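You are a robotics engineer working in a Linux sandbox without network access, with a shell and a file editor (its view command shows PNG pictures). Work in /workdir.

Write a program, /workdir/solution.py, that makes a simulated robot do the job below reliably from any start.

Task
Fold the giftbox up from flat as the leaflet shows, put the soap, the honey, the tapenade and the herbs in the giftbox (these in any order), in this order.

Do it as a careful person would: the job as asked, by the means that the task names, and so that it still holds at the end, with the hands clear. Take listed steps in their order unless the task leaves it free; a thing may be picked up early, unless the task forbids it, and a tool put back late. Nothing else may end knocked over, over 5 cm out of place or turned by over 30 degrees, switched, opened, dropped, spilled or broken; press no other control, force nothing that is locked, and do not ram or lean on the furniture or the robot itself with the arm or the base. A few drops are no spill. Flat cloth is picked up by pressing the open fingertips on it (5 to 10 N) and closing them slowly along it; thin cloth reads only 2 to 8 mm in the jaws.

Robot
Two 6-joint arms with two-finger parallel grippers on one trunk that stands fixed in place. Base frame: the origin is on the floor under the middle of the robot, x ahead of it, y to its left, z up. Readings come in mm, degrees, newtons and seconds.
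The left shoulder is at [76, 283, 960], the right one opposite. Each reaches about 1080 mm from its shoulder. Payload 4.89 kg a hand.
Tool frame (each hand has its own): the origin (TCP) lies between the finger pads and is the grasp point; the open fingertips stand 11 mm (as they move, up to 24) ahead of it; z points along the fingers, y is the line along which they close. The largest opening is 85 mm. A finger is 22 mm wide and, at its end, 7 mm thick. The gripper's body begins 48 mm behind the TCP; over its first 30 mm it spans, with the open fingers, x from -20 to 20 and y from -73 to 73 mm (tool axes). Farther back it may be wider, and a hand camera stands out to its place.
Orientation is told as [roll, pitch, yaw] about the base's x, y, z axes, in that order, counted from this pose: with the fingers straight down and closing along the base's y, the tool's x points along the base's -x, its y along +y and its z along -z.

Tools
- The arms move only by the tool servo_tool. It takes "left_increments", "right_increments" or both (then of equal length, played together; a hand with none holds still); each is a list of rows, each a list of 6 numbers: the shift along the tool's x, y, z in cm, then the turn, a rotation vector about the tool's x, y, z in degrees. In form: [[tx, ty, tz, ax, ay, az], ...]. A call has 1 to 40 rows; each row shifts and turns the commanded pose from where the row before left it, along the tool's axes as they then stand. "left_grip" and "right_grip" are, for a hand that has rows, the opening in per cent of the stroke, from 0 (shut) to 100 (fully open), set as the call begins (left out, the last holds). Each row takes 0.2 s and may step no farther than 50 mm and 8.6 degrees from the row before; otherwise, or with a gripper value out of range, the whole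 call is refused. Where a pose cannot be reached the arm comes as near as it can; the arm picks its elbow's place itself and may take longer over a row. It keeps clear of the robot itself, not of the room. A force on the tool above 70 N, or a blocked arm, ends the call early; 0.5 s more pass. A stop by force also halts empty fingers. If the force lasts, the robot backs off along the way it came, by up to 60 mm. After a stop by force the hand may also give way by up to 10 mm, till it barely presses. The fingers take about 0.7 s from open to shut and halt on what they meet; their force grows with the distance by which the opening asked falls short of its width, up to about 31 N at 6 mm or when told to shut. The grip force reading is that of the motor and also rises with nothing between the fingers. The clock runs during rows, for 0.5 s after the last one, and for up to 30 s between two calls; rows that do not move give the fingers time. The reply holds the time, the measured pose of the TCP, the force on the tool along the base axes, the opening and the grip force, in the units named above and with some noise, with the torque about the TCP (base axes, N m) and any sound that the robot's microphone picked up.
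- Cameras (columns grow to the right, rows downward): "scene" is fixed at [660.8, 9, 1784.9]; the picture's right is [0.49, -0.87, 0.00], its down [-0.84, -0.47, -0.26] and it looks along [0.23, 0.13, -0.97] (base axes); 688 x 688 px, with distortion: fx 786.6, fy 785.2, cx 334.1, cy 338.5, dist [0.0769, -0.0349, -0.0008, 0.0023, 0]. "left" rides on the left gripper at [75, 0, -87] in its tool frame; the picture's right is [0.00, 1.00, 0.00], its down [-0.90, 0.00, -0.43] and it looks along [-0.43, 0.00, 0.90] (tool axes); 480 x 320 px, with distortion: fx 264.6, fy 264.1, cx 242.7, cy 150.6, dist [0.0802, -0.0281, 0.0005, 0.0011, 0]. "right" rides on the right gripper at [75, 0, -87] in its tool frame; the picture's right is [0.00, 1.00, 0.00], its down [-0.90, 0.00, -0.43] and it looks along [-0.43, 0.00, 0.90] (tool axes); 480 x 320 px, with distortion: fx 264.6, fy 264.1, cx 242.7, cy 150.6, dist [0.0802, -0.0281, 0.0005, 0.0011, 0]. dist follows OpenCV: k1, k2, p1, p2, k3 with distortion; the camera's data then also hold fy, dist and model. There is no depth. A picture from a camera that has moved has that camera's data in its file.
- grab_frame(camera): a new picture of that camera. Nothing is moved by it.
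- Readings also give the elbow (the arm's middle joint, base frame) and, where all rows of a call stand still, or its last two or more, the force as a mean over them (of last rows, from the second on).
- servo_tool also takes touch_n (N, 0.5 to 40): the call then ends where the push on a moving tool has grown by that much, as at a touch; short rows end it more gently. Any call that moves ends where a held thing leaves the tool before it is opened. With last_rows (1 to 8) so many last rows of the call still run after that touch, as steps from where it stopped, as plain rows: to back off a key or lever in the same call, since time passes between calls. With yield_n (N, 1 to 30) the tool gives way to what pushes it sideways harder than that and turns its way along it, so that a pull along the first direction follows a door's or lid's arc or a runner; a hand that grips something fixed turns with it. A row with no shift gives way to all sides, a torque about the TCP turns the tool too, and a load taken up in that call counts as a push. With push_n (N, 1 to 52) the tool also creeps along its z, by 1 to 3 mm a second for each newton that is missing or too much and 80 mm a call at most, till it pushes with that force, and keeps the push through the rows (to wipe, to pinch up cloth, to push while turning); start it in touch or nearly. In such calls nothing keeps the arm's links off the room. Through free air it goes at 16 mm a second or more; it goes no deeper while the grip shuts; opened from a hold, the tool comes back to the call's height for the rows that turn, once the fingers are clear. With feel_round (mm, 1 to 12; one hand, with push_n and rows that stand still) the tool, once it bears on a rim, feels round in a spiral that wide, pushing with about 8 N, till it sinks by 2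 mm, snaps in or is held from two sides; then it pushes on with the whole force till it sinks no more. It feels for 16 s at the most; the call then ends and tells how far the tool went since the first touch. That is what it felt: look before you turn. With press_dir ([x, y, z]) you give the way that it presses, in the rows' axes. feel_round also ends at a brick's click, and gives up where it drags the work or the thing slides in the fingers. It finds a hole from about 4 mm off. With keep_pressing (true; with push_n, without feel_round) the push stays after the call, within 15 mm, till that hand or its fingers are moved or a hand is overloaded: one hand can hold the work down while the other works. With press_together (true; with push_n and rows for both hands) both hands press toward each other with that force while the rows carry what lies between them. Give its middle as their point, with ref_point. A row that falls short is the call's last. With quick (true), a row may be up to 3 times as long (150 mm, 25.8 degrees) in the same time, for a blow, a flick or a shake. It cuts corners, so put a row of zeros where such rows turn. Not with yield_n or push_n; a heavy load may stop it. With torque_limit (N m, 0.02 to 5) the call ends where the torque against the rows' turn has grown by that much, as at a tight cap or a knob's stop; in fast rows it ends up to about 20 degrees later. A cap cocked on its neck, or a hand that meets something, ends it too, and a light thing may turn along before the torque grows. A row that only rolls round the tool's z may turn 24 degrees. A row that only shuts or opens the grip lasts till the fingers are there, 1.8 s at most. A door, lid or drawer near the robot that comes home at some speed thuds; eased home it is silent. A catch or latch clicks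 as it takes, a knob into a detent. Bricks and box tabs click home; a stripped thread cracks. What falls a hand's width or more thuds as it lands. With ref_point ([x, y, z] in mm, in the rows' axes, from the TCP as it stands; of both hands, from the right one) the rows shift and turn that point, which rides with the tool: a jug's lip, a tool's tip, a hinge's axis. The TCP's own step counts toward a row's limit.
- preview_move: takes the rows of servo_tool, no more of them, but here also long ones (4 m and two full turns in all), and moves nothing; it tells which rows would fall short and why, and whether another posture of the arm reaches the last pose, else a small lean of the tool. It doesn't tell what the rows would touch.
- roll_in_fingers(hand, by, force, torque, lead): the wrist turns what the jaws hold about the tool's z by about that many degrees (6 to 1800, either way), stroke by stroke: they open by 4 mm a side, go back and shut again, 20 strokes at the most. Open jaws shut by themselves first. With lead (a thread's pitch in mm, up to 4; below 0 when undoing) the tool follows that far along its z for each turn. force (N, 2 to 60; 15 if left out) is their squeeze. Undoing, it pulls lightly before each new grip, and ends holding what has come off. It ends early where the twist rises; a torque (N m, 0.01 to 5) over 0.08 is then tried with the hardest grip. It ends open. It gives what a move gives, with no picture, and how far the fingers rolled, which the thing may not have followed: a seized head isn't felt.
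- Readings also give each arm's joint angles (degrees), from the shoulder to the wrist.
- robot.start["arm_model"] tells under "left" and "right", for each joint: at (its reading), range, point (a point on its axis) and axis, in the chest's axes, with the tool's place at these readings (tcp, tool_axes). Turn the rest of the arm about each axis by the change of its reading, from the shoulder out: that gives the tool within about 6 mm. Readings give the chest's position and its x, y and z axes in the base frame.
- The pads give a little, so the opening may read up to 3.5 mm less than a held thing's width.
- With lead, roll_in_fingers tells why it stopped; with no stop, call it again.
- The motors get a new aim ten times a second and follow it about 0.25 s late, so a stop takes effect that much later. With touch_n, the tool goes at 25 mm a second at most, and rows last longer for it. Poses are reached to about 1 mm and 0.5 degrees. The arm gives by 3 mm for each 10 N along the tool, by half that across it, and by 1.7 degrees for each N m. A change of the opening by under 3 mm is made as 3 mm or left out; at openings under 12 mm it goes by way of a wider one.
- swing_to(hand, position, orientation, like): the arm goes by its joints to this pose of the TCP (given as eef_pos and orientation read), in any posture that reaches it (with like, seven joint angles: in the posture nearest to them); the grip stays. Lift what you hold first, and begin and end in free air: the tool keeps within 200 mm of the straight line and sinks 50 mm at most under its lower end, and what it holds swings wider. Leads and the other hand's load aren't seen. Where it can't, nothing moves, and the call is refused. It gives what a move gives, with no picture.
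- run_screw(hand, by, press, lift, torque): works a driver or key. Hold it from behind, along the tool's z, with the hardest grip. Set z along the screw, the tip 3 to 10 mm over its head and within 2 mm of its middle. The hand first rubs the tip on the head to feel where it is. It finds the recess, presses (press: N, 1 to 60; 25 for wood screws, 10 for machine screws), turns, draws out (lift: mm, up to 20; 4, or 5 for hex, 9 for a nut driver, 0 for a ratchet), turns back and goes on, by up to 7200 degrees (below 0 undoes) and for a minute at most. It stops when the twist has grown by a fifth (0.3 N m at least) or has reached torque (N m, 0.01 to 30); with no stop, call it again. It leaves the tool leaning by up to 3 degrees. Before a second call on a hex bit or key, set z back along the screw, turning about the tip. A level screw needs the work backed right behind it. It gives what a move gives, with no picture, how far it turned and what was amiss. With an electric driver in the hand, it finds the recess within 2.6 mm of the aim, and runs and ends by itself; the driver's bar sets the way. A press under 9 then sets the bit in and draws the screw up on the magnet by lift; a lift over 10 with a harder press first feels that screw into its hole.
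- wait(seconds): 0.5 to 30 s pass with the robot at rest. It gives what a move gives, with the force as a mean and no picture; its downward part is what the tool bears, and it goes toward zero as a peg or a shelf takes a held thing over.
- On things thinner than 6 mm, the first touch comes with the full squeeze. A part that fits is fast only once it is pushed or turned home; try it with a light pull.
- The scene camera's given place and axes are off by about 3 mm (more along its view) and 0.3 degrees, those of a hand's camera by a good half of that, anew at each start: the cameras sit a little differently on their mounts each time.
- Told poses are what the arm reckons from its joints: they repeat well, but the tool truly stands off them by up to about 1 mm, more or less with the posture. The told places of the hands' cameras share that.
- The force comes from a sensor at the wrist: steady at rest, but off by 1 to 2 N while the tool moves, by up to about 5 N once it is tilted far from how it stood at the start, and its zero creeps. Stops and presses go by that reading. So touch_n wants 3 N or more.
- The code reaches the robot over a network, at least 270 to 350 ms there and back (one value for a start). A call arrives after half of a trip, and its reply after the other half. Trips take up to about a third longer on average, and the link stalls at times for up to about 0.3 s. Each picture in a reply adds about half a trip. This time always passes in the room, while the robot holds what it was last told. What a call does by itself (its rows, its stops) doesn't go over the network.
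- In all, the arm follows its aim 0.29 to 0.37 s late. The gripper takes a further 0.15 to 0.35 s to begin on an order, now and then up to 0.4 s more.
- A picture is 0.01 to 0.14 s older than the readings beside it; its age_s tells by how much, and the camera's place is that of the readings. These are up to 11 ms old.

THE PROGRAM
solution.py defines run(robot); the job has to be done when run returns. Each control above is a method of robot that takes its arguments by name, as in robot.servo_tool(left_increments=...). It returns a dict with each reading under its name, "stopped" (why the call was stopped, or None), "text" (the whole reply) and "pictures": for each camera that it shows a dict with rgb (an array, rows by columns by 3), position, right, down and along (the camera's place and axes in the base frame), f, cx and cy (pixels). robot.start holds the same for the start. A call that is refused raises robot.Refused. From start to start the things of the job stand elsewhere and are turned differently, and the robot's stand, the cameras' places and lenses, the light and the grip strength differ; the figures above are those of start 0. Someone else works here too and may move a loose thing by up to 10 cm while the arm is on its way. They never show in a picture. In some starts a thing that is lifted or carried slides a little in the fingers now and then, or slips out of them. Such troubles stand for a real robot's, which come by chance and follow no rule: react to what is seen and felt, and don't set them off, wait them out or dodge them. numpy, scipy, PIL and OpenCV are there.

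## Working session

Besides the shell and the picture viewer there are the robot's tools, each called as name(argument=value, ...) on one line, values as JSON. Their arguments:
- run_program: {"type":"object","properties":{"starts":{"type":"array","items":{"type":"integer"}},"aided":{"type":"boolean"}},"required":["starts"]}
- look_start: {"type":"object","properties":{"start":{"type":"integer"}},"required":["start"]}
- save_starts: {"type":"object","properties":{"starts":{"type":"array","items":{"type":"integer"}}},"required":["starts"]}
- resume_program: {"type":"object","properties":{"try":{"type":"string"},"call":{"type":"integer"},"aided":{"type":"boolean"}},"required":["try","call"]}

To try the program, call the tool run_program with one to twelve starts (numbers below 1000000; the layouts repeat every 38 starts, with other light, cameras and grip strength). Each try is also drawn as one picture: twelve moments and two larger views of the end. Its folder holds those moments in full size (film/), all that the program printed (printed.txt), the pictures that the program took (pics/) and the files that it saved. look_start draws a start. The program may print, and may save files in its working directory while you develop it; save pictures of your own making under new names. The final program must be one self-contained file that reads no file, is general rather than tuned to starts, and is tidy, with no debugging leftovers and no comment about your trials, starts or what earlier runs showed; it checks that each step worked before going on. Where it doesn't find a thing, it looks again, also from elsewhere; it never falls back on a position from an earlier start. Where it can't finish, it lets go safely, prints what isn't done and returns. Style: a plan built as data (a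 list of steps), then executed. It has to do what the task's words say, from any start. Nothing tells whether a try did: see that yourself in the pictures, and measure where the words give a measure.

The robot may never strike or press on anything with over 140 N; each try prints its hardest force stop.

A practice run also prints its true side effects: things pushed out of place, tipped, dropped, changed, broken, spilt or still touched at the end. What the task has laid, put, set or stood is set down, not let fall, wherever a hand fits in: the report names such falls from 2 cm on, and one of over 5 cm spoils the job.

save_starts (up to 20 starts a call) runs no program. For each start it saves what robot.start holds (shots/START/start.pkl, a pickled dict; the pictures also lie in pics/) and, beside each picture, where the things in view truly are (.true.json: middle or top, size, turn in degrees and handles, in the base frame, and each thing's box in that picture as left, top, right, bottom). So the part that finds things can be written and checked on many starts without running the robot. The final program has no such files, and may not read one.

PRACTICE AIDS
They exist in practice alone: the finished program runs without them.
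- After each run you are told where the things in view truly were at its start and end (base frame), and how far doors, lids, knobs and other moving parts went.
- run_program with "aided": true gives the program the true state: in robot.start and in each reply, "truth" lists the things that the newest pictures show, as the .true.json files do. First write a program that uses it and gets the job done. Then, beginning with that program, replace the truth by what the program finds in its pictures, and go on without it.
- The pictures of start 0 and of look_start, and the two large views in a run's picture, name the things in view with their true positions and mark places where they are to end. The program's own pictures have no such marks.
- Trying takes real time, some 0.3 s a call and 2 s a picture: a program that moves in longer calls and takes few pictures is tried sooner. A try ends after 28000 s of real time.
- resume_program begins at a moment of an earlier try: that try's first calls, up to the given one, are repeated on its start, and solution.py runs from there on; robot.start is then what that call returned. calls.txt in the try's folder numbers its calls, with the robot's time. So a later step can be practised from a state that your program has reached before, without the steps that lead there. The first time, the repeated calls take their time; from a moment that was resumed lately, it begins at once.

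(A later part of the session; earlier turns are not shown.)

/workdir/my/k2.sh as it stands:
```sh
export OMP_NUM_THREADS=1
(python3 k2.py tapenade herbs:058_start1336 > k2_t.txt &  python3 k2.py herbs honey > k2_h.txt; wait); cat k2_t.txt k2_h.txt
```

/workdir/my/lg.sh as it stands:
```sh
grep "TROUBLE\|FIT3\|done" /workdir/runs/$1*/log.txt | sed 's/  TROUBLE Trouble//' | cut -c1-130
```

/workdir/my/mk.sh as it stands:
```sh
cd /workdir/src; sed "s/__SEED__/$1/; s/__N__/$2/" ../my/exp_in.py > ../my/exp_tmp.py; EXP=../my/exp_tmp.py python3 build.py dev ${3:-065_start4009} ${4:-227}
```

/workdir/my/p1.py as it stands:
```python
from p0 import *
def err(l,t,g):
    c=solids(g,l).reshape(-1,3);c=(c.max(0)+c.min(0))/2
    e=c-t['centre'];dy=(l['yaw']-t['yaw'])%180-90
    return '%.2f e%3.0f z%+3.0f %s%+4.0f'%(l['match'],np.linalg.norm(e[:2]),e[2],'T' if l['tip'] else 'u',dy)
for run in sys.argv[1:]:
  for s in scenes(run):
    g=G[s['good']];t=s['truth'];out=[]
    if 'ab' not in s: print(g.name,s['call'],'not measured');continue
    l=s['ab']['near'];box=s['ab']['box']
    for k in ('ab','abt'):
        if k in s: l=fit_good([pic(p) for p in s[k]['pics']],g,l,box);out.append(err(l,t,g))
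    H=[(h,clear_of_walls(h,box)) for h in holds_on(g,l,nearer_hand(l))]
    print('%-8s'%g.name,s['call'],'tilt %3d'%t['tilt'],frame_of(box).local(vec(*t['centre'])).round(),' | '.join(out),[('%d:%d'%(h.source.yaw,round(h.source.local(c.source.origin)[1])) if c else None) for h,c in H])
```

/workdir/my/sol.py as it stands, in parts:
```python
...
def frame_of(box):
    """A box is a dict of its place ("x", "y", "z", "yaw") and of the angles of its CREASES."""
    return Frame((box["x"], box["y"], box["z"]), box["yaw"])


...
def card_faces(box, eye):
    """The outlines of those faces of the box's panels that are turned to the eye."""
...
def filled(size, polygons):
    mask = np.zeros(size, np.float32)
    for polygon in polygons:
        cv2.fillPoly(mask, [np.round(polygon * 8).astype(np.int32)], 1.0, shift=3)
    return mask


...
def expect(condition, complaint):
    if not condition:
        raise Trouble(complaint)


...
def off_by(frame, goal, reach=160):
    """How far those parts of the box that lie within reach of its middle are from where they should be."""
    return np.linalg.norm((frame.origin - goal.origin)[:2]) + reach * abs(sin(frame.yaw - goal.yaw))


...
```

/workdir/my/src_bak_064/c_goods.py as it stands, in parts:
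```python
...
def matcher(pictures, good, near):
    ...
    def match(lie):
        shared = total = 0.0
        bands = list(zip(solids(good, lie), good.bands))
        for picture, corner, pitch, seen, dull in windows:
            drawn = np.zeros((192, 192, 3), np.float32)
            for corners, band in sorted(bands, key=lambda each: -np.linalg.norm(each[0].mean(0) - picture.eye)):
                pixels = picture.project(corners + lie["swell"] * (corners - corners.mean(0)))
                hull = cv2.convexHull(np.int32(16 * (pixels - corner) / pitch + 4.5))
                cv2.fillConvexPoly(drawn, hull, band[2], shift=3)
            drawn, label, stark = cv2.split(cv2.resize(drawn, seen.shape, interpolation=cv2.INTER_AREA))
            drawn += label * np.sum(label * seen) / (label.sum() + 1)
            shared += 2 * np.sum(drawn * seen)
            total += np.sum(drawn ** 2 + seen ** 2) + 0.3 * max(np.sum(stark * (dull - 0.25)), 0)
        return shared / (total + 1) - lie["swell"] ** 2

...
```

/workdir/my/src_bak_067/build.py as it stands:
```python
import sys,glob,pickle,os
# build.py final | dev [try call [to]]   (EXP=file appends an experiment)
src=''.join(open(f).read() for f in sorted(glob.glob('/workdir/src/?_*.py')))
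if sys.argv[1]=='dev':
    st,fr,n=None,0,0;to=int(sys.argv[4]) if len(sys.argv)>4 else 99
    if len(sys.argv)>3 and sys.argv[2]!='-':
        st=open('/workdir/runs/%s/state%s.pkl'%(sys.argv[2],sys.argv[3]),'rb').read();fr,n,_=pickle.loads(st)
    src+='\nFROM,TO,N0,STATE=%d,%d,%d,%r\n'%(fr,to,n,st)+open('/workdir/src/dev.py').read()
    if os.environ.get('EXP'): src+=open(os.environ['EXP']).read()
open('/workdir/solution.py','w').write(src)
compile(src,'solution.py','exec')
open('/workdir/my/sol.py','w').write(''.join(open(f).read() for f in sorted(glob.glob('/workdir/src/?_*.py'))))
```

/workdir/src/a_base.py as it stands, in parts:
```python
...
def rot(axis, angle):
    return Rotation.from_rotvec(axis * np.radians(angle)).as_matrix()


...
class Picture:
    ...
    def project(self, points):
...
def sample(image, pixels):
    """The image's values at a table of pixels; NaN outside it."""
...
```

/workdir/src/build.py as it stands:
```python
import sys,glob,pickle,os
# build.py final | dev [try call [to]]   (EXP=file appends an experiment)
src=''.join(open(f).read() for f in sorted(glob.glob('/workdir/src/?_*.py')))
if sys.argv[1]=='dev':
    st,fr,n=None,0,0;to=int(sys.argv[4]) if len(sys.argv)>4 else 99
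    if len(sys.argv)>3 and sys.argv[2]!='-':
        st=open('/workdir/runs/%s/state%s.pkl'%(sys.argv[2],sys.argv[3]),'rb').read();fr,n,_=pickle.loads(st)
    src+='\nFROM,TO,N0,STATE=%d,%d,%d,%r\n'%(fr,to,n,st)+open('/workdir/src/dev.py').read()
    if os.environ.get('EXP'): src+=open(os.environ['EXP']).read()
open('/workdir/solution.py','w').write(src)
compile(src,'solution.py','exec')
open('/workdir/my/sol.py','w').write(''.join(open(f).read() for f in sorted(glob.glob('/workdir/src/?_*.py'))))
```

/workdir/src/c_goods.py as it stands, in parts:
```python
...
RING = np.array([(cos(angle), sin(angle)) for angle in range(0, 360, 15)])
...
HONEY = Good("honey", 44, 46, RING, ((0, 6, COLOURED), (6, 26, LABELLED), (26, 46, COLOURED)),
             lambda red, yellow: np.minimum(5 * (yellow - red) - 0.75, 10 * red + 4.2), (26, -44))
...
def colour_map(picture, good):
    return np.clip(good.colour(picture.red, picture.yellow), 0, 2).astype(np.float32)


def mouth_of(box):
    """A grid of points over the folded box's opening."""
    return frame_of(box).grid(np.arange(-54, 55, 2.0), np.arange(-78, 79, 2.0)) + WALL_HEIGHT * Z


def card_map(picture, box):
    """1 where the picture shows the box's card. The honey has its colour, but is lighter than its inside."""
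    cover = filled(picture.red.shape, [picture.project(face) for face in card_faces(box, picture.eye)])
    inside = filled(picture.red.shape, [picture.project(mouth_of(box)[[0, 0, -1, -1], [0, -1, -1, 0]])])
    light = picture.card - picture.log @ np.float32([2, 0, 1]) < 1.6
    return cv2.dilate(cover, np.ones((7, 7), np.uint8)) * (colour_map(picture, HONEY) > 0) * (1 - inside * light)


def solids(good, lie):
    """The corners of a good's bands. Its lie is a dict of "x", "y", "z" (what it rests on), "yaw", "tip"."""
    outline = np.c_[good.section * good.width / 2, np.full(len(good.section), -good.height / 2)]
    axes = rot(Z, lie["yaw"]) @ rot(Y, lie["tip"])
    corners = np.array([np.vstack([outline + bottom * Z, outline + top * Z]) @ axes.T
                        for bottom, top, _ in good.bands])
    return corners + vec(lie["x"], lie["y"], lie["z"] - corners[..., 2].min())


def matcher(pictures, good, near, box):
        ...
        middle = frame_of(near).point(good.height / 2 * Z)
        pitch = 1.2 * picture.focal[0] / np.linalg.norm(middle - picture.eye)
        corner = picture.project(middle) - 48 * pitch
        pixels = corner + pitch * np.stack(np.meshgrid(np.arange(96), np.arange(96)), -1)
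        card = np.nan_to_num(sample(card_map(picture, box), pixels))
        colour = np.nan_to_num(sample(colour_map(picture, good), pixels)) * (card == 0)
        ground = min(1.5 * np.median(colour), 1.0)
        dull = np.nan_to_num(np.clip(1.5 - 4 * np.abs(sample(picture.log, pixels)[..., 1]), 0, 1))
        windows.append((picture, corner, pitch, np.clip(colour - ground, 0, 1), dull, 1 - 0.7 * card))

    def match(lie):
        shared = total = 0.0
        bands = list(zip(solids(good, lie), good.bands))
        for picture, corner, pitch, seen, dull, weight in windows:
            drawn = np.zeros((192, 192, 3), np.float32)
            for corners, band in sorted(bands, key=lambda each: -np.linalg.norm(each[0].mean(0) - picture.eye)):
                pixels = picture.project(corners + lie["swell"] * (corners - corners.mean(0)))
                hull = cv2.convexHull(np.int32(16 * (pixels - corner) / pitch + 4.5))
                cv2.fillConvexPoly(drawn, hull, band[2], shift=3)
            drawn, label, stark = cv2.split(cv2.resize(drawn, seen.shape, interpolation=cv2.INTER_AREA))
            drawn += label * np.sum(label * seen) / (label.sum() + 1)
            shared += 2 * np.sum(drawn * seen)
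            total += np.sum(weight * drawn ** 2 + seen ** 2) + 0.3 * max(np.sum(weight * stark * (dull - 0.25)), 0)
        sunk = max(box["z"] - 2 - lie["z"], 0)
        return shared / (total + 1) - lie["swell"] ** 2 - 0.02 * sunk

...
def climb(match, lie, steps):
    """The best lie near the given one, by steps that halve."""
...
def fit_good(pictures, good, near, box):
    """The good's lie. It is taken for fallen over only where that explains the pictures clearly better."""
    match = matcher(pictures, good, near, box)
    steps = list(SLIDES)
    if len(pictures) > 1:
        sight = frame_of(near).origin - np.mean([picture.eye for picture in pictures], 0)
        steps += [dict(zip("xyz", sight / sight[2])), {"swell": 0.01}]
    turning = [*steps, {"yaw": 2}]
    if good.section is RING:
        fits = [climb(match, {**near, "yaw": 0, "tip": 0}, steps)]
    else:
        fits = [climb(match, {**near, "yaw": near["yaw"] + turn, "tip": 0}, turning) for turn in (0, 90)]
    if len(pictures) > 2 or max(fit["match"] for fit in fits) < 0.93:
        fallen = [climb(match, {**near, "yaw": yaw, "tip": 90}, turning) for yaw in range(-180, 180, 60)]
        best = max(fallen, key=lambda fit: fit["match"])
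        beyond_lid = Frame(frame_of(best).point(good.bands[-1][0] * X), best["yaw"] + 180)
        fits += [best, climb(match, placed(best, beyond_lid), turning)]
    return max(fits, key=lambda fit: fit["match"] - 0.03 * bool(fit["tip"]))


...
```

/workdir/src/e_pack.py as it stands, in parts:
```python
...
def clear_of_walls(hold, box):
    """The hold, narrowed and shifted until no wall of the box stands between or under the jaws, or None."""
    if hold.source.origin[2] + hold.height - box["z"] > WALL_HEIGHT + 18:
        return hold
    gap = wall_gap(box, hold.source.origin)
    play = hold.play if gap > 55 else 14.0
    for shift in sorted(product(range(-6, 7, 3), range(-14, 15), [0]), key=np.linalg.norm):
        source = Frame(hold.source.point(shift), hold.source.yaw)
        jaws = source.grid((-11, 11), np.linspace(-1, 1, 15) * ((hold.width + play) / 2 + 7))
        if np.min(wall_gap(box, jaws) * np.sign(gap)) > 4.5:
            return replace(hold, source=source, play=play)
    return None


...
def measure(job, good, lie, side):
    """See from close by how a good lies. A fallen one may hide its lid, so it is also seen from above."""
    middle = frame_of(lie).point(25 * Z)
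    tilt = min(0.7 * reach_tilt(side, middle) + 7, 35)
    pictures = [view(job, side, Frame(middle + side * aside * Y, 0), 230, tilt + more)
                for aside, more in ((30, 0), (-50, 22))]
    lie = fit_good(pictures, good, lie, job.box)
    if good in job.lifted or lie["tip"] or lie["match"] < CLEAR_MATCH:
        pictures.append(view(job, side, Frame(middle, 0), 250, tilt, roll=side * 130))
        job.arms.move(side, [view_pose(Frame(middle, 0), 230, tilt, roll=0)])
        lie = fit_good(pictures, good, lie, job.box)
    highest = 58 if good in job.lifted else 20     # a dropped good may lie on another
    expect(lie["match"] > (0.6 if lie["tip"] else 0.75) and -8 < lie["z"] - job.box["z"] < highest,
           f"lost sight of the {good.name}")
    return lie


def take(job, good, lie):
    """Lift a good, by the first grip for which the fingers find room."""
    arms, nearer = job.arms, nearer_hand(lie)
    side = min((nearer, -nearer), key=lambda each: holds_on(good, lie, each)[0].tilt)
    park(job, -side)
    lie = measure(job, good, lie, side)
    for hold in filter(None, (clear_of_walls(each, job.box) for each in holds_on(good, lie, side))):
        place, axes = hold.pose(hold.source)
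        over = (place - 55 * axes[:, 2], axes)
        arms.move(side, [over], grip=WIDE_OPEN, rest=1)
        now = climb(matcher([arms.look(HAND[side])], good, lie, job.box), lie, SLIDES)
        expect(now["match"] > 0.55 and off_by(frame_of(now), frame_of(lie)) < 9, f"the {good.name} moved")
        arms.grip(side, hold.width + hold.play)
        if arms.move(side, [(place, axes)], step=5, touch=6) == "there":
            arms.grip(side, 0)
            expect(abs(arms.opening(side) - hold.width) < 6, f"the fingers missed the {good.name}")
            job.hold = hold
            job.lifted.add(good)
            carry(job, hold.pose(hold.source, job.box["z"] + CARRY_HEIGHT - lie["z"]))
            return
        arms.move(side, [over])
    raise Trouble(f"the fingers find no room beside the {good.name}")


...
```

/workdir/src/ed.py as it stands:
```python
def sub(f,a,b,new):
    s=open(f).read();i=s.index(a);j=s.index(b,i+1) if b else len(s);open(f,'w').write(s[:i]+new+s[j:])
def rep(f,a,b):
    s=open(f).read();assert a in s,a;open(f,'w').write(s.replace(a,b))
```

```bash
cd /workdir/my; bash lg.sh 069; python3 -W ignore p0.py 069_start4009
```

```text
('TEST DROP at 44')
  FIT3 soap [722.3  93.  769.5] yaw -176 tip 90 m 0.97 ERR [0.3 0.  2.5] 5.0 90
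('TEST DROP at 49')
  FIT3 soap [712.6  93.8 786. ] yaw -90 tip 0 m 0.88 ERR [ 8.6  1.8 19. ] -49.0 90
('the fingers missed the soap')
  FIT3 soap [712.9  97.  785. ] yaw 89 tip 0 m 0.89 ERR [ 7.9  3.  18. ] -38.0 90
('the fingers find no room beside the soap')
('TEST DROP at 116')
  FIT3 honey [767.9  84.3 764. ] yaw 0 tip 0 m 0.94 ERR [ 0.9  0.3 -1. ] -10.0 0
('TEST DROP at 22')
  FIT3 honey [710.1  19.4 771. ] yaw -175 tip 90 m 0.71 ERR [-2.9  0.4  8. ] 4.0 90
('TEST DROP at 88')
  FIT3 honey [771.5  53.3 763. ] yaw 0 tip 0 m 0.95 ERR [-0.5  0.3 -2. ] 16.0 0
('the honey slipped out')
  FIT3 honey [769.6  50.3 763.5] yaw 0 tip 0 m 0.96 ERR [ 0.6  0.3 -1.5] 12.0 0
('TEST DROP at 105')
  FIT3 tapenade [ 865.9 -137.3  763. ] yaw -104 tip 90 m 0.89 ERR [-0.1  0.7  2. ] 75.0 90
('TEST DROP at 34')
  FIT3 tapenade [640.7   0.2 771.5] yaw -84 tip 90 m 0.83 ERR [ 0.7  1.2 13.5] -90.0 90
('the fingers find no room beside the tapenade')
  FIT3 tapenade [640.   -0.3 773. ] yaw -86 tip 90 m 0.84 ERR [ 0.   0.7 15. ] -90.0 90
('the fingers find no room beside the tapenade')
('TEST DROP at 17')
  FIT3 herbs [657.8 106.9 767.5] yaw 0 tip 0 m 0.96 ERR [-0.2 -1.1  0.5] 0.0 0
('TEST DROP at 46')
  FIT3 herbs [646.3  79.1 779. ] yaw -120 tip 90 m 0.65 ERR [ 1.3  7.1 20. ] 3.0 90
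('the fingers missed the herbs')
  FIT3 herbs [653.6  83.9 774. ] yaw -124 tip 90 m 0.70 ERR [ 1.6  5.9 15. ] -31.0 90
('the herbs moved')
Not done: put the soap in the giftbox; put the tapenade in the giftbox; put the herbs in the giftbox.
```

View /workdir/my/n5.png

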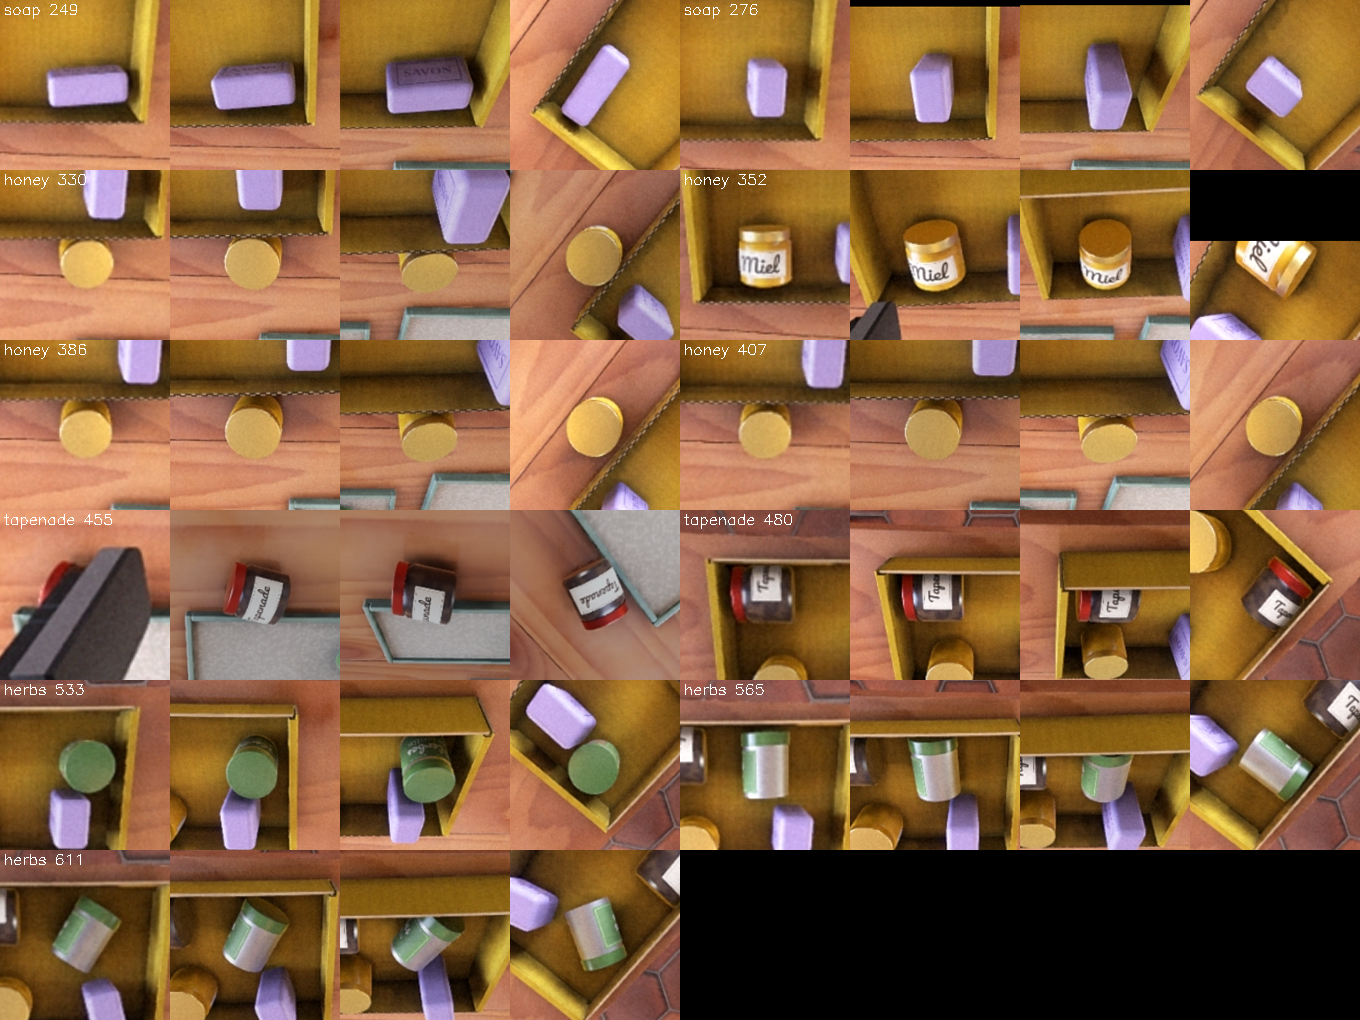

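```bash
cd /workdir/runs; awk '/TEST DROP at 88/,/STEP 19/' 069_start4009/log.txt | grep -v "JOINT\|FIT1" | cut -c1-140
```

```text
  TROUBLE Trouble('TEST DROP at 88')
Trouble TEST DROP at 88
 .380 l [ 583.2  401.  1001.5] F [0.2 0.  0.4] w 52.4 oF 0.2 
 .381 l [ 609.6  -25.4 1027.6] F [ 0.1  0.6 -0.4] w 85.1 oF 0.1 
 .383 l [ 707.2  123.5 1037.8] F [ 0.2 -0.1  0.4] w 85.1 oF 0.0 
  SURVEYl q0.95 [678.6  50.5 765. ] 0.8 w-1=88 w+1=88 o+1=90 o-1=90 ERR [-0.4 -0.5  0. ] -0.2 BW=90 FW=90 LBE=90 LFE=90 LIW=90 LOW=89 LWT=89
STEP 18 put the honey in the giftbox call 384 t 867.1
 .385 l [ 697.3   50.5 1047.7] F [0.2 0.2 0.1] w 85.1 oF -0.3 
 .387 l [772.2  83.6 937.2] F [-0.1  0.5  0.2] w 85.1 oF -0.2 
 .389 l [719.5   3.9 929.5] F [ 0.7  0.8 -1.1] w 85.1 oF -0.2 
  FIT2 honey [771.5  53.8 763. ] yaw 0 tip 0 m 0.96 ERR [-0.5  0.8 -2. ] 16.0 0
 .391 l [735.8  67.4 951.5] F [-0.2  0.  -0.4] w 85.1 oF -0.2 
 .393 l [773.4  52.8 937.2] F [-0.3  0.7 -0.1] w 85.1 oF -0.2 
  FIT3 honey [771.5  53.3 763. ] yaw 0 tip 0 m 0.95 ERR [-0.5  0.3 -2. ] 16.0 0
 .394 l [771.2  53.5 857.9] F [0.4 0.2 0.2] w 85.1 oF 0.1 
 .396 l [771.2  53.4 858. ] F [0.4 0.5 0.2] w 58.3 oF 0.2 
 .397 l [771.1  53.9 802.7] F [0.3 0.2 0.6] w 58.3 oF -0.2 
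 .398 l [771.   53.8 803. ] F [-0.2  0.4  0.7] w 43.6 oF -0.1 
 .399 l [771.1  53.1 876.6] F [ 0.3  0.2 -0.4] w 32.8 oF -0.2 stopped in row 3 (left hand): the held thing left the tool
  TROUBLE Trouble('the honey slipped out')
Trouble the honey slipped out
 .400 l [771.   53.  876.7] F [ 0.1  0.2 -0.5] w 44.4 oF -0.2 
 .401 l [ 579.8  400.4 1000.3] F [0.3 0.1 0.1] w 44.4 oF 0.1 
 .402 l [ 604.6  -25.6 1028.2] F [ 0.5  0.7 -0.3] w 85.1 oF -0.4 
 .404 l [ 699.   125.6 1038.3] F [-0.1 -0.2  0.4] w 85.1 oF 0.0 
  SURVEYl q0.92 [678.6  50.5 765. ] 1.0 w-1=88 w+1=88 o+1=90 o-1=90 ERR [-0.4 -0.5  0. ] -0.0 BW=90 FW=90 LBE=90 LFE=90 LIW=90 LOW=89 LWT=89
STEP 18 put the honey in the giftbox call 405 t 911.3
 .406 l [ 697.7   50.6 1047.6] F [0.3 0.5 0.2] w 85.1 oF 0.2 
 .408 l [771.2  80.2 937.6] F [-0.2  0.3  0. ] w 85.1 oF 0.4 
 .410 l [717.9   0.3 928.7] F [ 0.5  0.9 -0.7] w 85.1 oF 0.1 
  FIT2 honey [769.6  50.3 763.5] yaw 0 tip 0 m 0.95 ERR [ 0.6  0.3 -1.5] 12.0 0
 .412 l [733.6  64.5 951.5] F [ 0.2 -0.2 -0.3] w 85.1 oF 0.1 
 .414 l [770.7  50.  937.5] F [0.1 0.3 0. ] w 85.1 oF 0.1 
  FIT3 honey [769.6  50.3 763.5] yaw 0 tip 0 m 0.96 ERR [ 0.6  0.3 -1.5] 12.0 0
 .415 l [769.9  50.4 858.7] F [0.1 0.1 0.6] w 85.1 oF 0.1 
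 .417 l [769.9  50.3 858.7] F [0.  0.  0.5] w 58.3 oF -0.1 
 .418 l [770.4  50.1 803.4] F [0.1 0.4 0.1] w 58.3 oF 0.1 
 .419 l [770.4  50.1 803.4] F [-0.3  0.2  0.8] w 43.1 oF -0.2 
 .420 l [769.2  50.7 876.7] F [ 0.4  0.5 -1.3] w 43.1 oF 0.2 
 .421 l [705.2   7.2 877.8] F [ 0.4  0.5 -1.1] w 43.1 oF 0.0 
 .422 r [ 638.9 -229.7 1006.2] F [-0.6 -0.1 -0.1] w 84.7 oF -1.1 
  WATCH q0.87 [678.1  49.3 765. ] 0.5 w-1=88 w+1=88 o+1=90 o-1=90 ERR [-0.9 -1.7  0. ] -0.5
 .424 l [705.8   6.9 805.2] F [ 0.5 -0.1  0.8] w 43.1 oF -0.3 touch
 .425 l [705.8   6.9 805.3] F [0.3 0.3 0.6] w 52.4 oF -0.1 
 .426 l [705.4   7.6 895.2] F [ 0.3  0.2 -0.2] w 52.4 oF -0.3 
 .427 r [ 580.1 -300.3 1000.5] F [0.6 0.8 0. ] w 84.7 oF -0.2 
 .428 l [ 603.7  -24.8 1028.5] F [ 0.7  0.8 -0.8] w 85.1 oF 0.1 
 .430 l [ 698.6  125.9 1037.8] F [0.1 0.  0.5] w 85.1 oF 0.1 
  SURVEYl q0.97 [678.7  50.8 765. ] 1.1 w-1=88 w+1=88 o+1=90 o-1=90 ERR [-0.3 -0.2  0. ] 0.1 BW=90 FW=90 LBE=90 LFE=90 LIW=90 LOW=89 LWT=89 
 .432 l [721.9  51.4 965.8] F [0.8 0.2 0.7] w 85.1 oF 0.0 
  INSIDE 1.00 1.00 0.00 0.01
STEP 19 put the tapenade in the giftbox call 433 t 967.2
```

```bash
cd /workdir/runs; awk '/FIT3 tapenade \[640.7/,/TROUBLE/' 069_start4009/log.txt | grep -v "JOINT\|FIT1" | cut -c1-140
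cd /workdir/my; python3 -W ignore p1.py 069_start4009 | cut -c1-170
cd /workdir/src && python3 - <<'E'
from ed import *
sub('c_goods.py','def card_map','def solids','''def cover_of(picture, faces):
    cover = filled(picture.red.shape, [picture.project(face) for face in faces])
    return cv2.dilate(cover, np.ones((7, 7), np.uint8))


def card_map(picture, box):
    """1 where the picture shows the box's card. The honey has its colour, but is lighter than its inside."""
    inside = filled(picture.red.shape, [picture.project(mouth_of(box)[[0, 0, -1, -1], [0, -1, -1, 0]])])
    light = picture.card - picture.log @ np.float32([2, 0, 1]) < 1.6
    return cover_of(picture, card_faces(box, picture.eye)) * (colour_map(picture, HONEY) > 0) * (1 - inside * light)


def hiding_map(picture, box, place):
    """1 where the box would hide a thing that stands at the place."""
    def parts_them(face):
        normal = np.cross(face[1] - face[0], face[-1] - face[0])
        return normal @ (picture.eye - face[0]) * (normal @ (place - face[0])) < 0

    return cover_of(picture, filter(parts_them, card_faces(box, picture.eye)))


''')
rep('c_goods.py','''"yaw", "tip"."""''','''"yaw", "tip", "spin"."""''')
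rep('c_goods.py','''axes = rot(Z, lie["yaw"]) @ rot(Y, lie["tip"])''','''axes = rot(Z, lie["yaw"]) @ rot(Y, lie["tip"]) @ rot(Z, lie["spin"])''')
rep('c_goods.py','''        windows.append((picture, corner, pitch, np.clip(colour - ground, 0, 1), dull, 1 - 0.7 * card))
''','''        unsure = 1 if good is HONEY else np.nan_to_num(sample(hiding_map(picture, box, middle), pixels))
        windows.append((picture, corner, pitch, np.clip(colour - ground, 0, 1), dull, card, unsure))
''')
rep('c_goods.py','seen, dull, weight in windows','seen, dull, card, unsure in windows')
rep('c_goods.py','''            drawn += label * np.sum(label * seen) / (label.sum() + 1)
''','''            total += np.sum((drawn + label + stark) * card * (1 - 0.7 * unsure))
            drawn, label, stark = (part * (1 - card) for part in (drawn, label, stark))
            drawn += label * np.sum(label * seen) / (label.sum() + 1)
''')
rep('c_goods.py','np.sum(weight * drawn ** 2 + seen ** 2) + 0.3 * max(np.sum(weight * stark','np.sum(drawn ** 2 + seen ** 2) + 0.3 * max(np.sum(stark')
sub('c_goods.py','    if good.section is RING:\n        fits','        best = max(fallen','''    if good.section is RING:
        fits = [climb(match, {**near, "yaw": 0, "tip": 0, "spin": 0}, steps)]
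        falls = product(range(-180, 180, 60), [0])
    else:
        fits = [climb(match, {**near, "yaw": near["yaw"] + turn, "tip": 0, "spin": 0}, turning) for turn in (0, 90)]
        falls = product((-60, 0, 60), (0, 90))
    if len(pictures) > 2 or max(fit["match"] for fit in fits) < 0.93:
        fallen = [climb(match, {**near, "yaw": yaw, "tip": 90, "spin": spin}, turning) for yaw, spin in falls]
''')
E
python3 build.py dev; cd ../my; echo; (OMP_NUM_THREADS=1 python3 -W ignore p1.py 068_start4009 > a.txt & OMP_NUM_THREADS=1 python3 -W ignore p1.py 069_start4009 > b.txt; wait); cat a.txt b.txt | cut -c1-170
```

```text
  FIT3 tapenade [640.7   0.2 771.5] yaw -84 tip 90 m 0.83 ERR [ 0.7  1.2 13.5] -90.0 90
 .488 l [640.4   5.9 863.8] F [0.4 0.3 0.4] w 85.1 oF -0.1 
 .490 l [640.4   5.9 864.1] F [0.4 0.5 0.4] w 60.5 oF -0.3 
 .491 l [640.6   4.8 824. ] F [0.4 0.6 0.8] w 60.5 oF -0.3 touch
 .492 l [640.5   4.7 863.5] F [0.4 0.1 0. ] w 60.5 oF -0.1 
  TROUBLE Trouble('the fingers find no room beside the tapenade')
soap     230 tilt   0 [221. 203.  21.] 0.99 e  0 z -1 u  +0 ['13:0', '-77:0']
soap     249 tilt  90 [35. 43. 22.] 0.95 e  8 z -4 u  +0 | 0.97 e  0 z +3 T  -1 ['4:-6', '-86:-7']
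soap     276 tilt  90 [16. 42. 34.] 0.90 e 13 z -5 u -41 | 0.88 e  9 z +0 u -41 [None, '0:0']
honey    311 tilt   0 [224.  83.  31.] 0.99 e  1 z -1 u  +2 ['0:0', '35:0', '-35:0', '75:0', '-75:0']
honey    330 tilt   0 [85. 31. 23.] 0.93 e  0 z +0 u +10 | 0.94 e  1 z -1 u +10 ['0:0', '35:-8', '-35:10', None, None]
honey    352 tilt  90 [ 25. -32.  24.] 0.71 e 12 z -4 T -43 | 0.71 e  3 z +4 T  +1 ['5:0', '-85:-3']
honey    386 tilt   0 [93.  1. 23.] 0.96 e  1 z -2 u -16 | 0.95 e  1 z -2 u -16 ['0:0', '35:0', '-35:1', '75:-10', '-75:10']
honey    407 tilt   0 [90. -2. 23.] 0.95 e  1 z -1 u -12 | 0.96 e  1 z -1 u -12 ['0:0', '35:-3', '-35:4', '75:-12', '-75:12']
tapenade 436 tilt   0 [ 254. -198.   31.] 0.98 e  1 z -1 u  +1 ['0:0', '35:0', '-35:0', '75:0']
tapenade 455 tilt  90 [ 184. -192.   22.] 0.89 e  2 z -0 T  +1 | 0.89 e  1 z -2 T  +1 ['-14:0', '76:0']
tapenade 480 tilt  90 [-36. -52.  23.] 0.84 e  2 z +4 T  +7 | 0.83 e  1 z +6 T  +6 ['6:5', None]
herbs    514 tilt   0 [262. -82.  33.] 0.97 e  1 z -0 u  +1 ['0:0', '35:0', '75:0', '-35:0']
herbs    533 tilt   0 [-18.  57.  27.] 0.95 e  1 z -0 u  +0 | 0.96 e  1 z +1 u  +0 ['0:-6', '35:-3', '-35:-6', '75:0', '-75:0']
herbs    565 tilt  90 [-29.  22.  21.] 0.66 e  8 z+12 T +57 | 0.65 e  7 z+13 T +57 ['-30:1', '60:-5']
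herbs    611 tilt  90 [-21.  28.  21.] 0.69 e  7 z +3 T -17 | 0.70 e  6 z +8 T +87 ['-34:0', '56:0']

soap     230 tilt   0 [221. 203.  21.] 0.99 e  0 z -0 u  +0 ['13:0', '-77:0']
soap     249 tilt  90 [39. 40. 22.] 0.97 e  2 z -1 T  -1 ['2:-2', '-88:-12']
honey    322 tilt   0 [220.  91.  31.] 0.98 e  0 z -1 u  +2 ['0:0', '35:0', '-35:0', '75:0', '-75:0']
honey    341 tilt  90 [91.  3. 22.] 0.88 e  1 z -1 u  +1 ['0:0', '35:-1', '-35:0', '75:-10', '-75:10']
honey    408 tilt  90 [ 36. -37.  24.] 0.78 e  2 z -1 u -21 | 0.78 e  2 z -1 u -21 ['0:0', '35:0', '-35:-12', '75:13', '-75:-14']
tapenade 449 tilt   0 [ 149. -245.   31.] 0.98 e  0 z -2 u  +1 ['0:0', '35:0', '-35:0', '75:0']
tapenade 468 tilt  90 [  91. -107.   22.] 0.63 e  1 z -1 T  +0 | 0.70 e  1 z -2 T  +1 ['-15:0', '75:0']
tapenade 497 tilt  90 [-16.  11.  24.] 0.83 e  2 z -1 T  +0 | 0.80 e  0 z +2 T  +0 ['16:0', '-74:0']
tapenade 531 tilt  90 [ 19. -57.  23.] 0.92 e  1 z +1 T  -3 | 0.91 e  0 z -0 T  -1 ['28:10', '-62:-1']
tapenade 554 tilt  84 [ 54. -86.  68.] 0.88 e  3 z +0 T  -7 | 0.83 e  2 z -0 T -10 ['17:0', '-73:0']
herbs    610 tilt   0 [ 185. -131.   33.] 0.97 e  1 z -1 u  +1 ['0:0', '35:0', '75:0', '-35:0']
herbs    629 tilt  90 [ 1. 56. 21.] 0.86 e  4 z +2 T  -2 | 0.83 e  5 z +3 T  -1 [None, '-73:0']
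soap     230 tilt   0 [221. 203.  21.] 0.99 e  0 z -1 u  +0 ['13:0', '-77:0']
soap     249 tilt  90 [35. 43. 22.] 0.97 e  1 z -1 T  -1 | 0.97 e  0 z +0 T  +0 ['5:-6', '-85:-7']
soap     276 tilt  90 [16. 42. 34.] 0.97 e  2 z -0 T -41 | 0.97 e  2 z +1 T -41 ['0:0', '-90:0']
honey    311 tilt   0 [224.  83.  31.] 0.99 e  1 z -1 u  +2 ['0:0', '35:0', '-35:0', '75:0', '-75:0']
honey    330 tilt   0 [85. 31. 23.] 0.91 e  1 z -0 u +10 | 0.93 e  1 z -1 u +10 ['0:0', '35:-8', '-35:9', None, None]
honey    352 tilt  90 [ 25. -32.  24.] 0.77 e  9 z +4 T  +2 | 0.71 e  4 z +1 T  -3 ['1:0', '-89:-3']
honey    386 tilt   0 [93.  1. 23.] 0.94 e  1 z -2 u -16 | 0.94 e  1 z -2 u -16 ['0:0', '35:0', '-35:1', '75:-10', '-75:10']
honey    407 tilt   0 [90. -2. 23.] 0.93 e  1 z -1 u -12 | 0.95 e  1 z -1 u -12 ['0:0', '35:-3', '-35:4', '75:-12', '-75:12']
tapenade 436 tilt   0 [ 254. -198.   31.] 0.98 e  1 z -1 u  +1 ['0:0', '35:0', '-35:0', '75:0']
tapenade 455 tilt  90 [ 184. -192.   22.] 0.89 e  2 z -0 T  +1 | 0.89 e  1 z -2 T  +1 ['-14:0', '76:0']
tapenade 480 tilt  90 [-36. -52.  23.] 0.68 e  1 z +8 T  +2 | 0.73 e  1 z +8 T  +2 ['2:5', None]
herbs    514 tilt   0 [262. -82.  33.] 0.97 e  1 z -0 u  +1 ['0:0', '35:0', '75:0', '-35:0']
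herbs    533 tilt   0 [-18.  57.  27.] 0.86 e  4 z -2 u  +0 | 0.89 e  1 z +2 u  +0 ['0:-6', '35:-5', '-35:-5', '75:0', '-75:0']
herbs    565 tilt  90 [-29.  22.  21.] 0.58 e  8 z -2 T  +3 | 0.59 e  3 z +5 T  -5 ['-2:0', '88:-14']
herbs    611 tilt  90 [-21.  28.  21.] 0.59 e  7 z +1 T  +1 | 0.62 e  3 z +3 T  -3 ['-34:0', '56:-4']
```

```bash
cd /workdir/src && python3 - <<'E'
from ed import *
rep('c_goods.py','card * (1 - 0.7 * unsure))','card * (0.75 - 0.5 * unsure))')
rep('e_pack.py','range(-14, 15)','range(-20, 21)')
rep('e_pack.py','(0.6 if lie["tip"] else 0.75)','(0.5 if lie["tip"] else 0.72)')
rep('e_pack.py','''        expect(now["match"] > 0.55 and off_by(frame_of(now), frame_of(lie)) < 9, f"the {good.name} moved")''','''        expect(now["match"] > 0.6 * lie["match"] and off_by(frame_of(now), frame_of(lie)) < 9,
               f"the {good.name} moved")''')
E
bash ../my/mk.sh 3 2; cd ../my; bash k2.sh | cut -c1-170
```

```text
tapenade search far|mid ; fit ab | abtop
 180    none             | 0.87 e  3 z +9 T  +2 | 0.93 e  1 z -2 T  +0 s-0.03 h0.95 d 0 | 0.92 e  1 z -2 T  +0 s-0.04 h0.95 d 0 2s
-144 0.57 e  3 z +1 T +12 | 0.51 e  5 z +1 T +24 | 0.75 e  3 z -0 T  +4 s+0.01 h0.92 d 0 | 0.78 e  2 z -1 T  +2 s+0.03 h0.92 d 0 2s
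-108 0.72 e  3 z +1 T  +5 | 0.64 e  4 z +1 T +10 | 0.65 e  2 z -1 T  +5 s+0.00 h0.83 d 0 | 0.71 e  1 z -3 T  +2 s+0.01 h0.83 d 1 2s
 -72 0.84 e  2 z +1 T  -1 | 0.76 e  2 z +1 T  -6 | 0.89 e  1 z -2 T  -4 s-0.04 h0.85 d 1 | 0.88 e  1 z -1 T  -2 s-0.03 h0.85 d 0 2s
 -36 0.87 e  2 z +1 T  +5 | 0.84 e  2 z +1 T  +5 | 0.92 e  1 z -2 T  -2 s-0.05 h0.94 d 2 | 0.93 e  1 z -0 T  -2 s-0.07 h0.93 d 1 2s
   0 0.84 e  3 z +1 T  -7 | 0.80 e  3 z +1 T  -9 | 0.89 e  3 z +1 T  -7 s-0.04 h0.89 d 1 | 0.88 e  2 z +1 T  -6 s-0.06 h0.90 d 1 2s
  36 0.90 e  2 z +1 T -10 | 0.89 e  4 z +1 T -14 | 0.93 e  2 z -2 T  -6 s-0.07 h0.90 d 2 | 0.92 e  1 z -1 T  -1 s-0.09 h0.91 d 2 2s
  72 0.88 e  1 z +1 T  -9 | 0.87 e  5 z +1 T -22 | 0.93 e  3 z -2 T  -3 s-0.07 h0.97 d 0 | 0.92 e  1 z -1 T  -1 s-0.08 h0.97 d 0 2s
 108 0.91 e  2 z +1 T +10 | 0.90 e  3 z +1 T +12 | 0.97 e  1 z -1 T  -1 s-0.09 h0.97 d 0 | 0.95 e  1 z +0 T  +0 s-0.08 h0.98 d 1 3s
 144 0.76 e  4 z +1 T +10 | 0.77 e  6 z +1 T +14 | 0.86 e  6 z -1 T +12 s-0.12 h0.84 d 4 | 0.79 e  5 z +2 T  +8 s-0.10 h0.87 d 0 2s
-180 0.83 e  3 z +1 T  +1 | 0.76 e  3 z +1 T  +2 | 0.90 e  2 z -0 T  +4 s-0.03 h0.91 d 1 | 0.88 e  2 z -0 T  +3 s-0.01 h0.92 d 1 2s
herbs:058_start1336 search far|mid ; fit ab | abtop
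 180    none             | 0.92 e  3 z +8 T  +2 | 0.93 e  4 z +2 T-180 s-0.07 h0.92 d 1 | 0.93 e  4 z +2 T-180 s-0.06 h0.92 d 1 3s
-176 0.94 e  5 z +0 T-180 | 0.94 e  0 z +0 T  -4 | 0.91 e  0 z +0 T  +0 s-0.02 h0.91 d 0 | 0.92 e  5 z +0 T+179 s-0.02 h0.92 d 1 3s
-136 0.78 e  3 z +0 T  +0 | 0.74 e  3 z +0 T  +0 | 0.77 e  1 z -1 T  +2 s-0.01 h0.69 d 0 | 0.83 e  0 z -1 T  +1 s-0.00 h0.69 d 1 3s
herbs search far|mid ; fit ab | abtop
 180    none             | 0.92 e  3 z +8 T  +2 | 0.92 e  1 z +1 T  +0 s-0.07 h0.91 d 0 | 0.92 e  1 z +1 T  +1 s-0.06 h0.90 d 1 2s
-144 0.85 e  1 z +0 T  +6 | 0.81 e  2 z +0 T  +3 | 0.84 e  1 z -1 T  +4 s-0.03 h0.87 d 3 | 0.87 e  1 z -1 T  +2 s-0.00 h0.86 d 3 3s
-107 0.86 e  3 z +1 T  +3 | 0.85 e  3 z +1 T  +4 | 0.88 e  0 z -1 T  +2 s-0.01 h0.88 d 0 | 0.86 e  0 z -1 T  +1 s-0.01 h0.88 d 0 3s
-109 0.83 e  3 z +0 T  +5 | 0.83 e  3 z +0 T  +1 | 0.85 e  1 z -2 T  +3 s-0.02 h0.87 d 1 | 0.85 e  0 z -2 T  +2 s-0.02 h0.87 d 1 3s
 -98 0.86 e  2 z +0 T  +3 | 0.85 e  3 z +0 T  +2 | 0.87 e  0 z -2 T  +1 s+0.00 h0.89 d 1 | 0.86 e  0 z -2 T  +1 s-0.01 h0.90 d 1 3s
 -98 0.86 e 34 z +0 T-151 | 0.87 e 32 z +0 T-117 | 0.77 e  4 z -5 u  +8 s-0.08 h0.80 d 2 | 0.83 e  1 z -1 T  +2 s-0.05 h0.89 d 1 3s
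 -73 0.91 e  2 z +0 T  +2 | 0.90 e  3 z +0 T  -1 | 0.89 e  1 z +0 T  +1 s-0.05 h0.90 d 0 | 0.88 e  1 z -0 T  +1 s-0.06 h0.90 d 0 3s
 -36 0.79 e 15 z +7 u -54 | 0.78 e 18 z +7 u -54 | 0.75 e  7 z -2 u -54 s+0.01 h0.65 d 8 | 0.84 e  1 z +0 T  +3 s-0.03 h0.74 d 0 3s
   1 0.85 e  9 z +0 T +12 | 0.86 e  7 z +0 T  +8 | 0.80 e  2 z -0 T  -3 s-0.04 h0.80 d 1 | 0.85 e  1 z +0 T  -1 s-0.04 h0.80 d 1 3s
  36 0.87 e  1 z +0 T  +2 | 0.85 e  2 z +0 T  +2 | 0.88 e  3 z -2 T  +2 s-0.04 h0.80 d 4 | 0.89 e  0 z -1 T  -2 s-0.03 h0.81 d 0 3s
  72 0.89 e  1 z +0 T  +1 | 0.90 e  2 z +0 T  +4 | 0.93 e  1 z -1 T  +1 s-0.02 h0.96 d 0 | 0.91 e  1 z -1 T  +1 s-0.02 h0.96 d 0 3s
honey search far|mid ; fit ab | abtop
   1 0.68 e129 z +9 T+175 | 0.86 e187 z +9 T-156 | 0.64 e167 z -1 T  -7 s-0.02 h-0.00 d 0 | 0.52 e189 z -2 T+172 s-0.06 h-0.00 d 0 3s
 -36 0.91 e  1 z +1 T  -4 | 0.92 e  0 z +1 T  -2 | 0.91 e  0 z +2 T  -2 s+0.00 h0.86 d 2 | 0.89 e  1 z +1 T  -2 s+0.02 h0.85 d 2 3s
 -70 0.91 e  1 z +1 T  -2 | 0.91 e  1 z +1 T  -1 | 0.92 e  1 z +1 T  -1 s+0.01 h0.91 d 1 | 0.89 e  2 z +1 T  -2 s+0.01 h0.91 d 0 3s
-107 0.90 e  2 z +1 T  -2 | 0.91 e  2 z +1 T  -3 | 0.91 e  1 z +1 T  +1 s+0.00 h0.92 d 1 | 0.88 e  2 z -0 T  -2 s+0.01 h0.92 d 1 3s
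-142 0.87 e  1 z +1 T  +0 | 0.87 e  1 z +1 T  +1 | 0.87 e  1 z -0 T  +1 s-0.01 h0.87 d 1 | 0.85 e  1 z -0 T  +0 s-0.01 h0.87 d 1 3s
-179 0.90 e  2 z +1 T  -1 | 0.90 e  2 z +1 T  -2 | 0.90 e  1 z -1 T  +2 s-0.01 h0.88 d 1 | 0.88 e  0 z -1 T  +1 s-0.03 h0.88 d 1 3s
 146 0.93 e  0 z +1 T  +2 | 0.94 e  2 z +1 T  +4 | 0.93 e  1 z -1 T  +2 s-0.02 h0.97 d 2 | 0.90 e  1 z -1 T  +1 s-0.02 h0.97 d 1 3s
 110 0.93 e  0 z +1 T  +2 | 0.93 e  1 z +1 T  +5 | 0.93 e  0 z -0 T  +2 s-0.01 h0.92 d 1 | 0.90 e  0 z -0 T  +0 s-0.01 h0.92 d 0 4s
  74 0.89 e  0 z +1 T  -3 | 0.90 e  0 z +1 T  -1 | 0.91 e  1 z -1 T  -2 s-0.01 h0.92 d 0 | 0.88 e  1 z -1 T  -1 s-0.01 h0.92 d 0 3s
  37 0.87 e  0 z +1 T  -5 | 0.88 e  0 z +1 T  -4 | 0.92 e  0 z -0 T  -5 s-0.02 h0.86 d 0 | 0.88 e  1 z -1 T  -3 s-0.02 h0.87 d 1 3s
   1 0.85 e  1 z +1 T  -4 | 0.86 e  1 z +1 T  -5 | 0.86 e  1 z +1 T  -3 s+0.01 h0.84 d 1 | 0.86 e  2 z -1 T  -3 s+0.01 h0.85 d 0 3s
```

resume_program(try="065_start4009", call=227, aided=true)

```text
start 4009: the program ran to its end; ended at 1293 s after 368 calls; force stops 0; side effects: gift soap was dropped, not set down; soap was let fall 6 cm into its place; tapenade was let fall 4 cm into its place; picture: runs/070_start4009/film.png
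truly, at the start (base frame, mm): giftbox middle [731.0, 15.0, 766.0], turned -98.0 degrees; soap middle [915.0, 248.0, 786.0], turned 103.0 degrees; giftbox inside top [735.0, 14.0, 767.0], turned -98.0 degrees; honey middle [911.0, 138.0, 796.0], turned 88.0 degrees; tapenade middle [936.0, -142.0, 796.0], turned -91.0 degrees; herbs middle [938.0, -32.0, 798.0], turned -91.0 degrees; giftbox right inner wall middle [708.0, -145.0, 766.0], turned to 0.0 degrees (shut 90.0, open 0.0); giftbox right wall top middle [712.0, -121.0, 766.0], turned to 0.0 degrees (shut 90.0, open 0.0); giftbox right outer wall middle [715.0, -97.0, 766.0], turned to 0.0 degrees (shut 90.0, open 0.0); giftbox right back ear middle [796.0, -111.0, 766.0], turned to 0.0 degrees (shut 90.0, open 0.0); giftbox right front ear middle [634.0, -88.0, 766.0], turned to 0.0 degrees (shut 90.0, open 0.0); giftbox left front ear middle [666.0, 140.0, 766.0], turned to 0.0 degrees (shut 90.0, open 0.0); giftbox left inner wall middle [754.0, 174.0, 766.0], turned to 0.0 degrees (shut 90.0, open 0.0); giftbox left wall top middle [750.0, 151.0, 766.0], turned to 0.0 degrees (shut 90.0, open 0.0); giftbox left outer wall middle [747.0, 126.0, 766.0], turned to 0.0 degrees (shut 90.0, open 0.0); gift tray middle [937.0, -82.0, 771.0], turned -91.0 degrees
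truly, at the end (base frame, mm): giftbox middle [680.0, 52.0, 766.0], turned 91.0 degrees; soap middle [721.0, 105.0, 787.0], turned 89.0 degrees; giftbox inside top [676.0, 52.0, 767.0], turned 91.0 degrees; honey middle [705.0, 3.0, 789.0], turned 89.0 degrees; tapenade middle [652.0, 7.0, 790.0], turned -59.0 degrees; herbs middle [657.0, 87.0, 786.0], turned 1.0 degrees; giftbox right wall top middle [677.0, 141.0, 810.0], turned to 92.7 degrees (shut 90.0, open 0.0); giftbox left wall top middle [682.0, -37.0, 810.0], turned to 91.4 degrees (shut 90.0, open 0.0); giftbox right back ear middle [643.0, 140.0, 787.0], turned to 89.5 degrees (shut 90.0, open 0.0); giftbox left back ear middle [647.0, -37.0, 787.0], turned to 89.5 degrees (shut 90.0, open 0.0); giftbox right outer wall middle [677.0, 143.0, 788.0], turned to 89.4 degrees (shut 90.0, open 0.0); giftbox right inner wall middle [678.0, 138.0, 788.0], turned to 87.7 degrees (shut 90.0, open 0.0); giftbox left outer wall middle [682.0, -39.0, 788.0], turned to 89.4 degrees (shut 90.0, open 0.0); giftbox left inner wall middle [681.0, -34.0, 788.0], turned to 88.7 degrees (shut 90.0, open 0.0); giftbox left front ear middle [716.0, -36.0, 786.0], turned to 89.5 degrees (shut 90.0, open 0.0); giftbox back wall middle [618.0, 51.0, 788.0], turned to 89.7 degrees (shut 90.0, open 0.0)
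truly, parts that move: giftbox right inner wall turns from 90 (shut) to 0 (open) degrees: 0 at the start, 0 to 90.6 on the way, 87.7 at the end; giftbox right wall top turns from 90 (shut) to 0 (open) degrees: 0 at the start, 0 to 92.8 on the way, 92.7 at the end; giftbox right outer wall turns from 90 (shut) to 0 (open) degrees: 0 at the start, 0 to 89.5 on the way, 89.4 at the end; giftbox right back ear turns from 90 (shut) to 0 (open) degrees: 0 at the start, 0 to 89.5 on the way, 89.5 at the end; giftbox right front ear turns from 90 (shut) to 0 (open) degrees: 0 at the start, 0 to 89.5 on the way, 89.5 at the end; giftbox left front ear turns from 90 (shut) to 0 (open) degrees: 0 at the start, 0 to 89.5 on the way, 89.5 at the end; giftbox left inner wall turns from 90 (shut) to 0 (open) degrees: 0 at the start, 0 to 90 on the way, 88.7 at the end; giftbox left wall top turns from 90 (shut) to 0 (open) degrees: 0 at the start, 0 to 91.4 on the way, 91.4 at the end
```

```bash
cd /workdir/my; bash lg.sh 070; python3 -W ignore p0.py 070_start4009
```

```text
('TEST DROP at 21')
  FIT3 soap [716.7  76.2 766.5] yaw -2 tip 0 m 0.97 ERR [ 0.7 -0.8 -0.5] -2.0 0
('TEST DROP at 41')
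  FIT3 soap [724.   98.8 768. ] yaw 3 tip 90 m 0.96 ERR [ 1.  -0.2  1. ] 3.0 90
('the fingers find no room beside the soap')
  FIT3 soap [723.7  96.9 768. ] yaw 3 tip 90 m 0.96 ERR [ 0.7 -0.1  1. ] 3.0 90
('the fingers find no room beside the soap')
('TEST DROP at 114')
  FIT3 honey [765.4  86.4 764. ] yaw 0 tip 0 m 0.94 ERR [ 0.4  0.4 -1. ] -10.0 0
('TEST DROP at 86')
  FIT3 honey [809.1  19.6 765. ] yaw 0 tip 90 m 0.97 ERR [-0.9 -0.4  2. ] 2.0 90
('TEST DROP at 22')
  FIT3 tapenade [655.   -4.7 764.5] yaw 0 tip 0 m 0.91 ERR [-0.  -0.7 -2.5] -12.0 0
('the fingers find no room beside the tapenade')
  FIT3 tapenade [655.4  -4.7 764.5] yaw 0 tip 0 m 0.92 ERR [ 0.4  0.3 -2.5] -11.0 0
('TEST DROP at 66')
  FIT3 tapenade [651.2  31.1 765.5] yaw 0 tip 0 m 0.94 ERR [ 0.2  0.1 -1.5] 29.0 0
('TEST DROP at 72')
  FIT3 herbs [719.8  73.6 807. ] yaw 78 tip 90 m 0.90 ERR [-1.2 -0.4  4. ] 75.0 89
('TEST DROP at 31')
  FIT3 herbs [672.5  75.5 770. ] yaw -272 tip 90 m 0.86 ERR [-0.5 -0.5  4. ] 89.0 90
Not done: put the soap in the giftbox.
```

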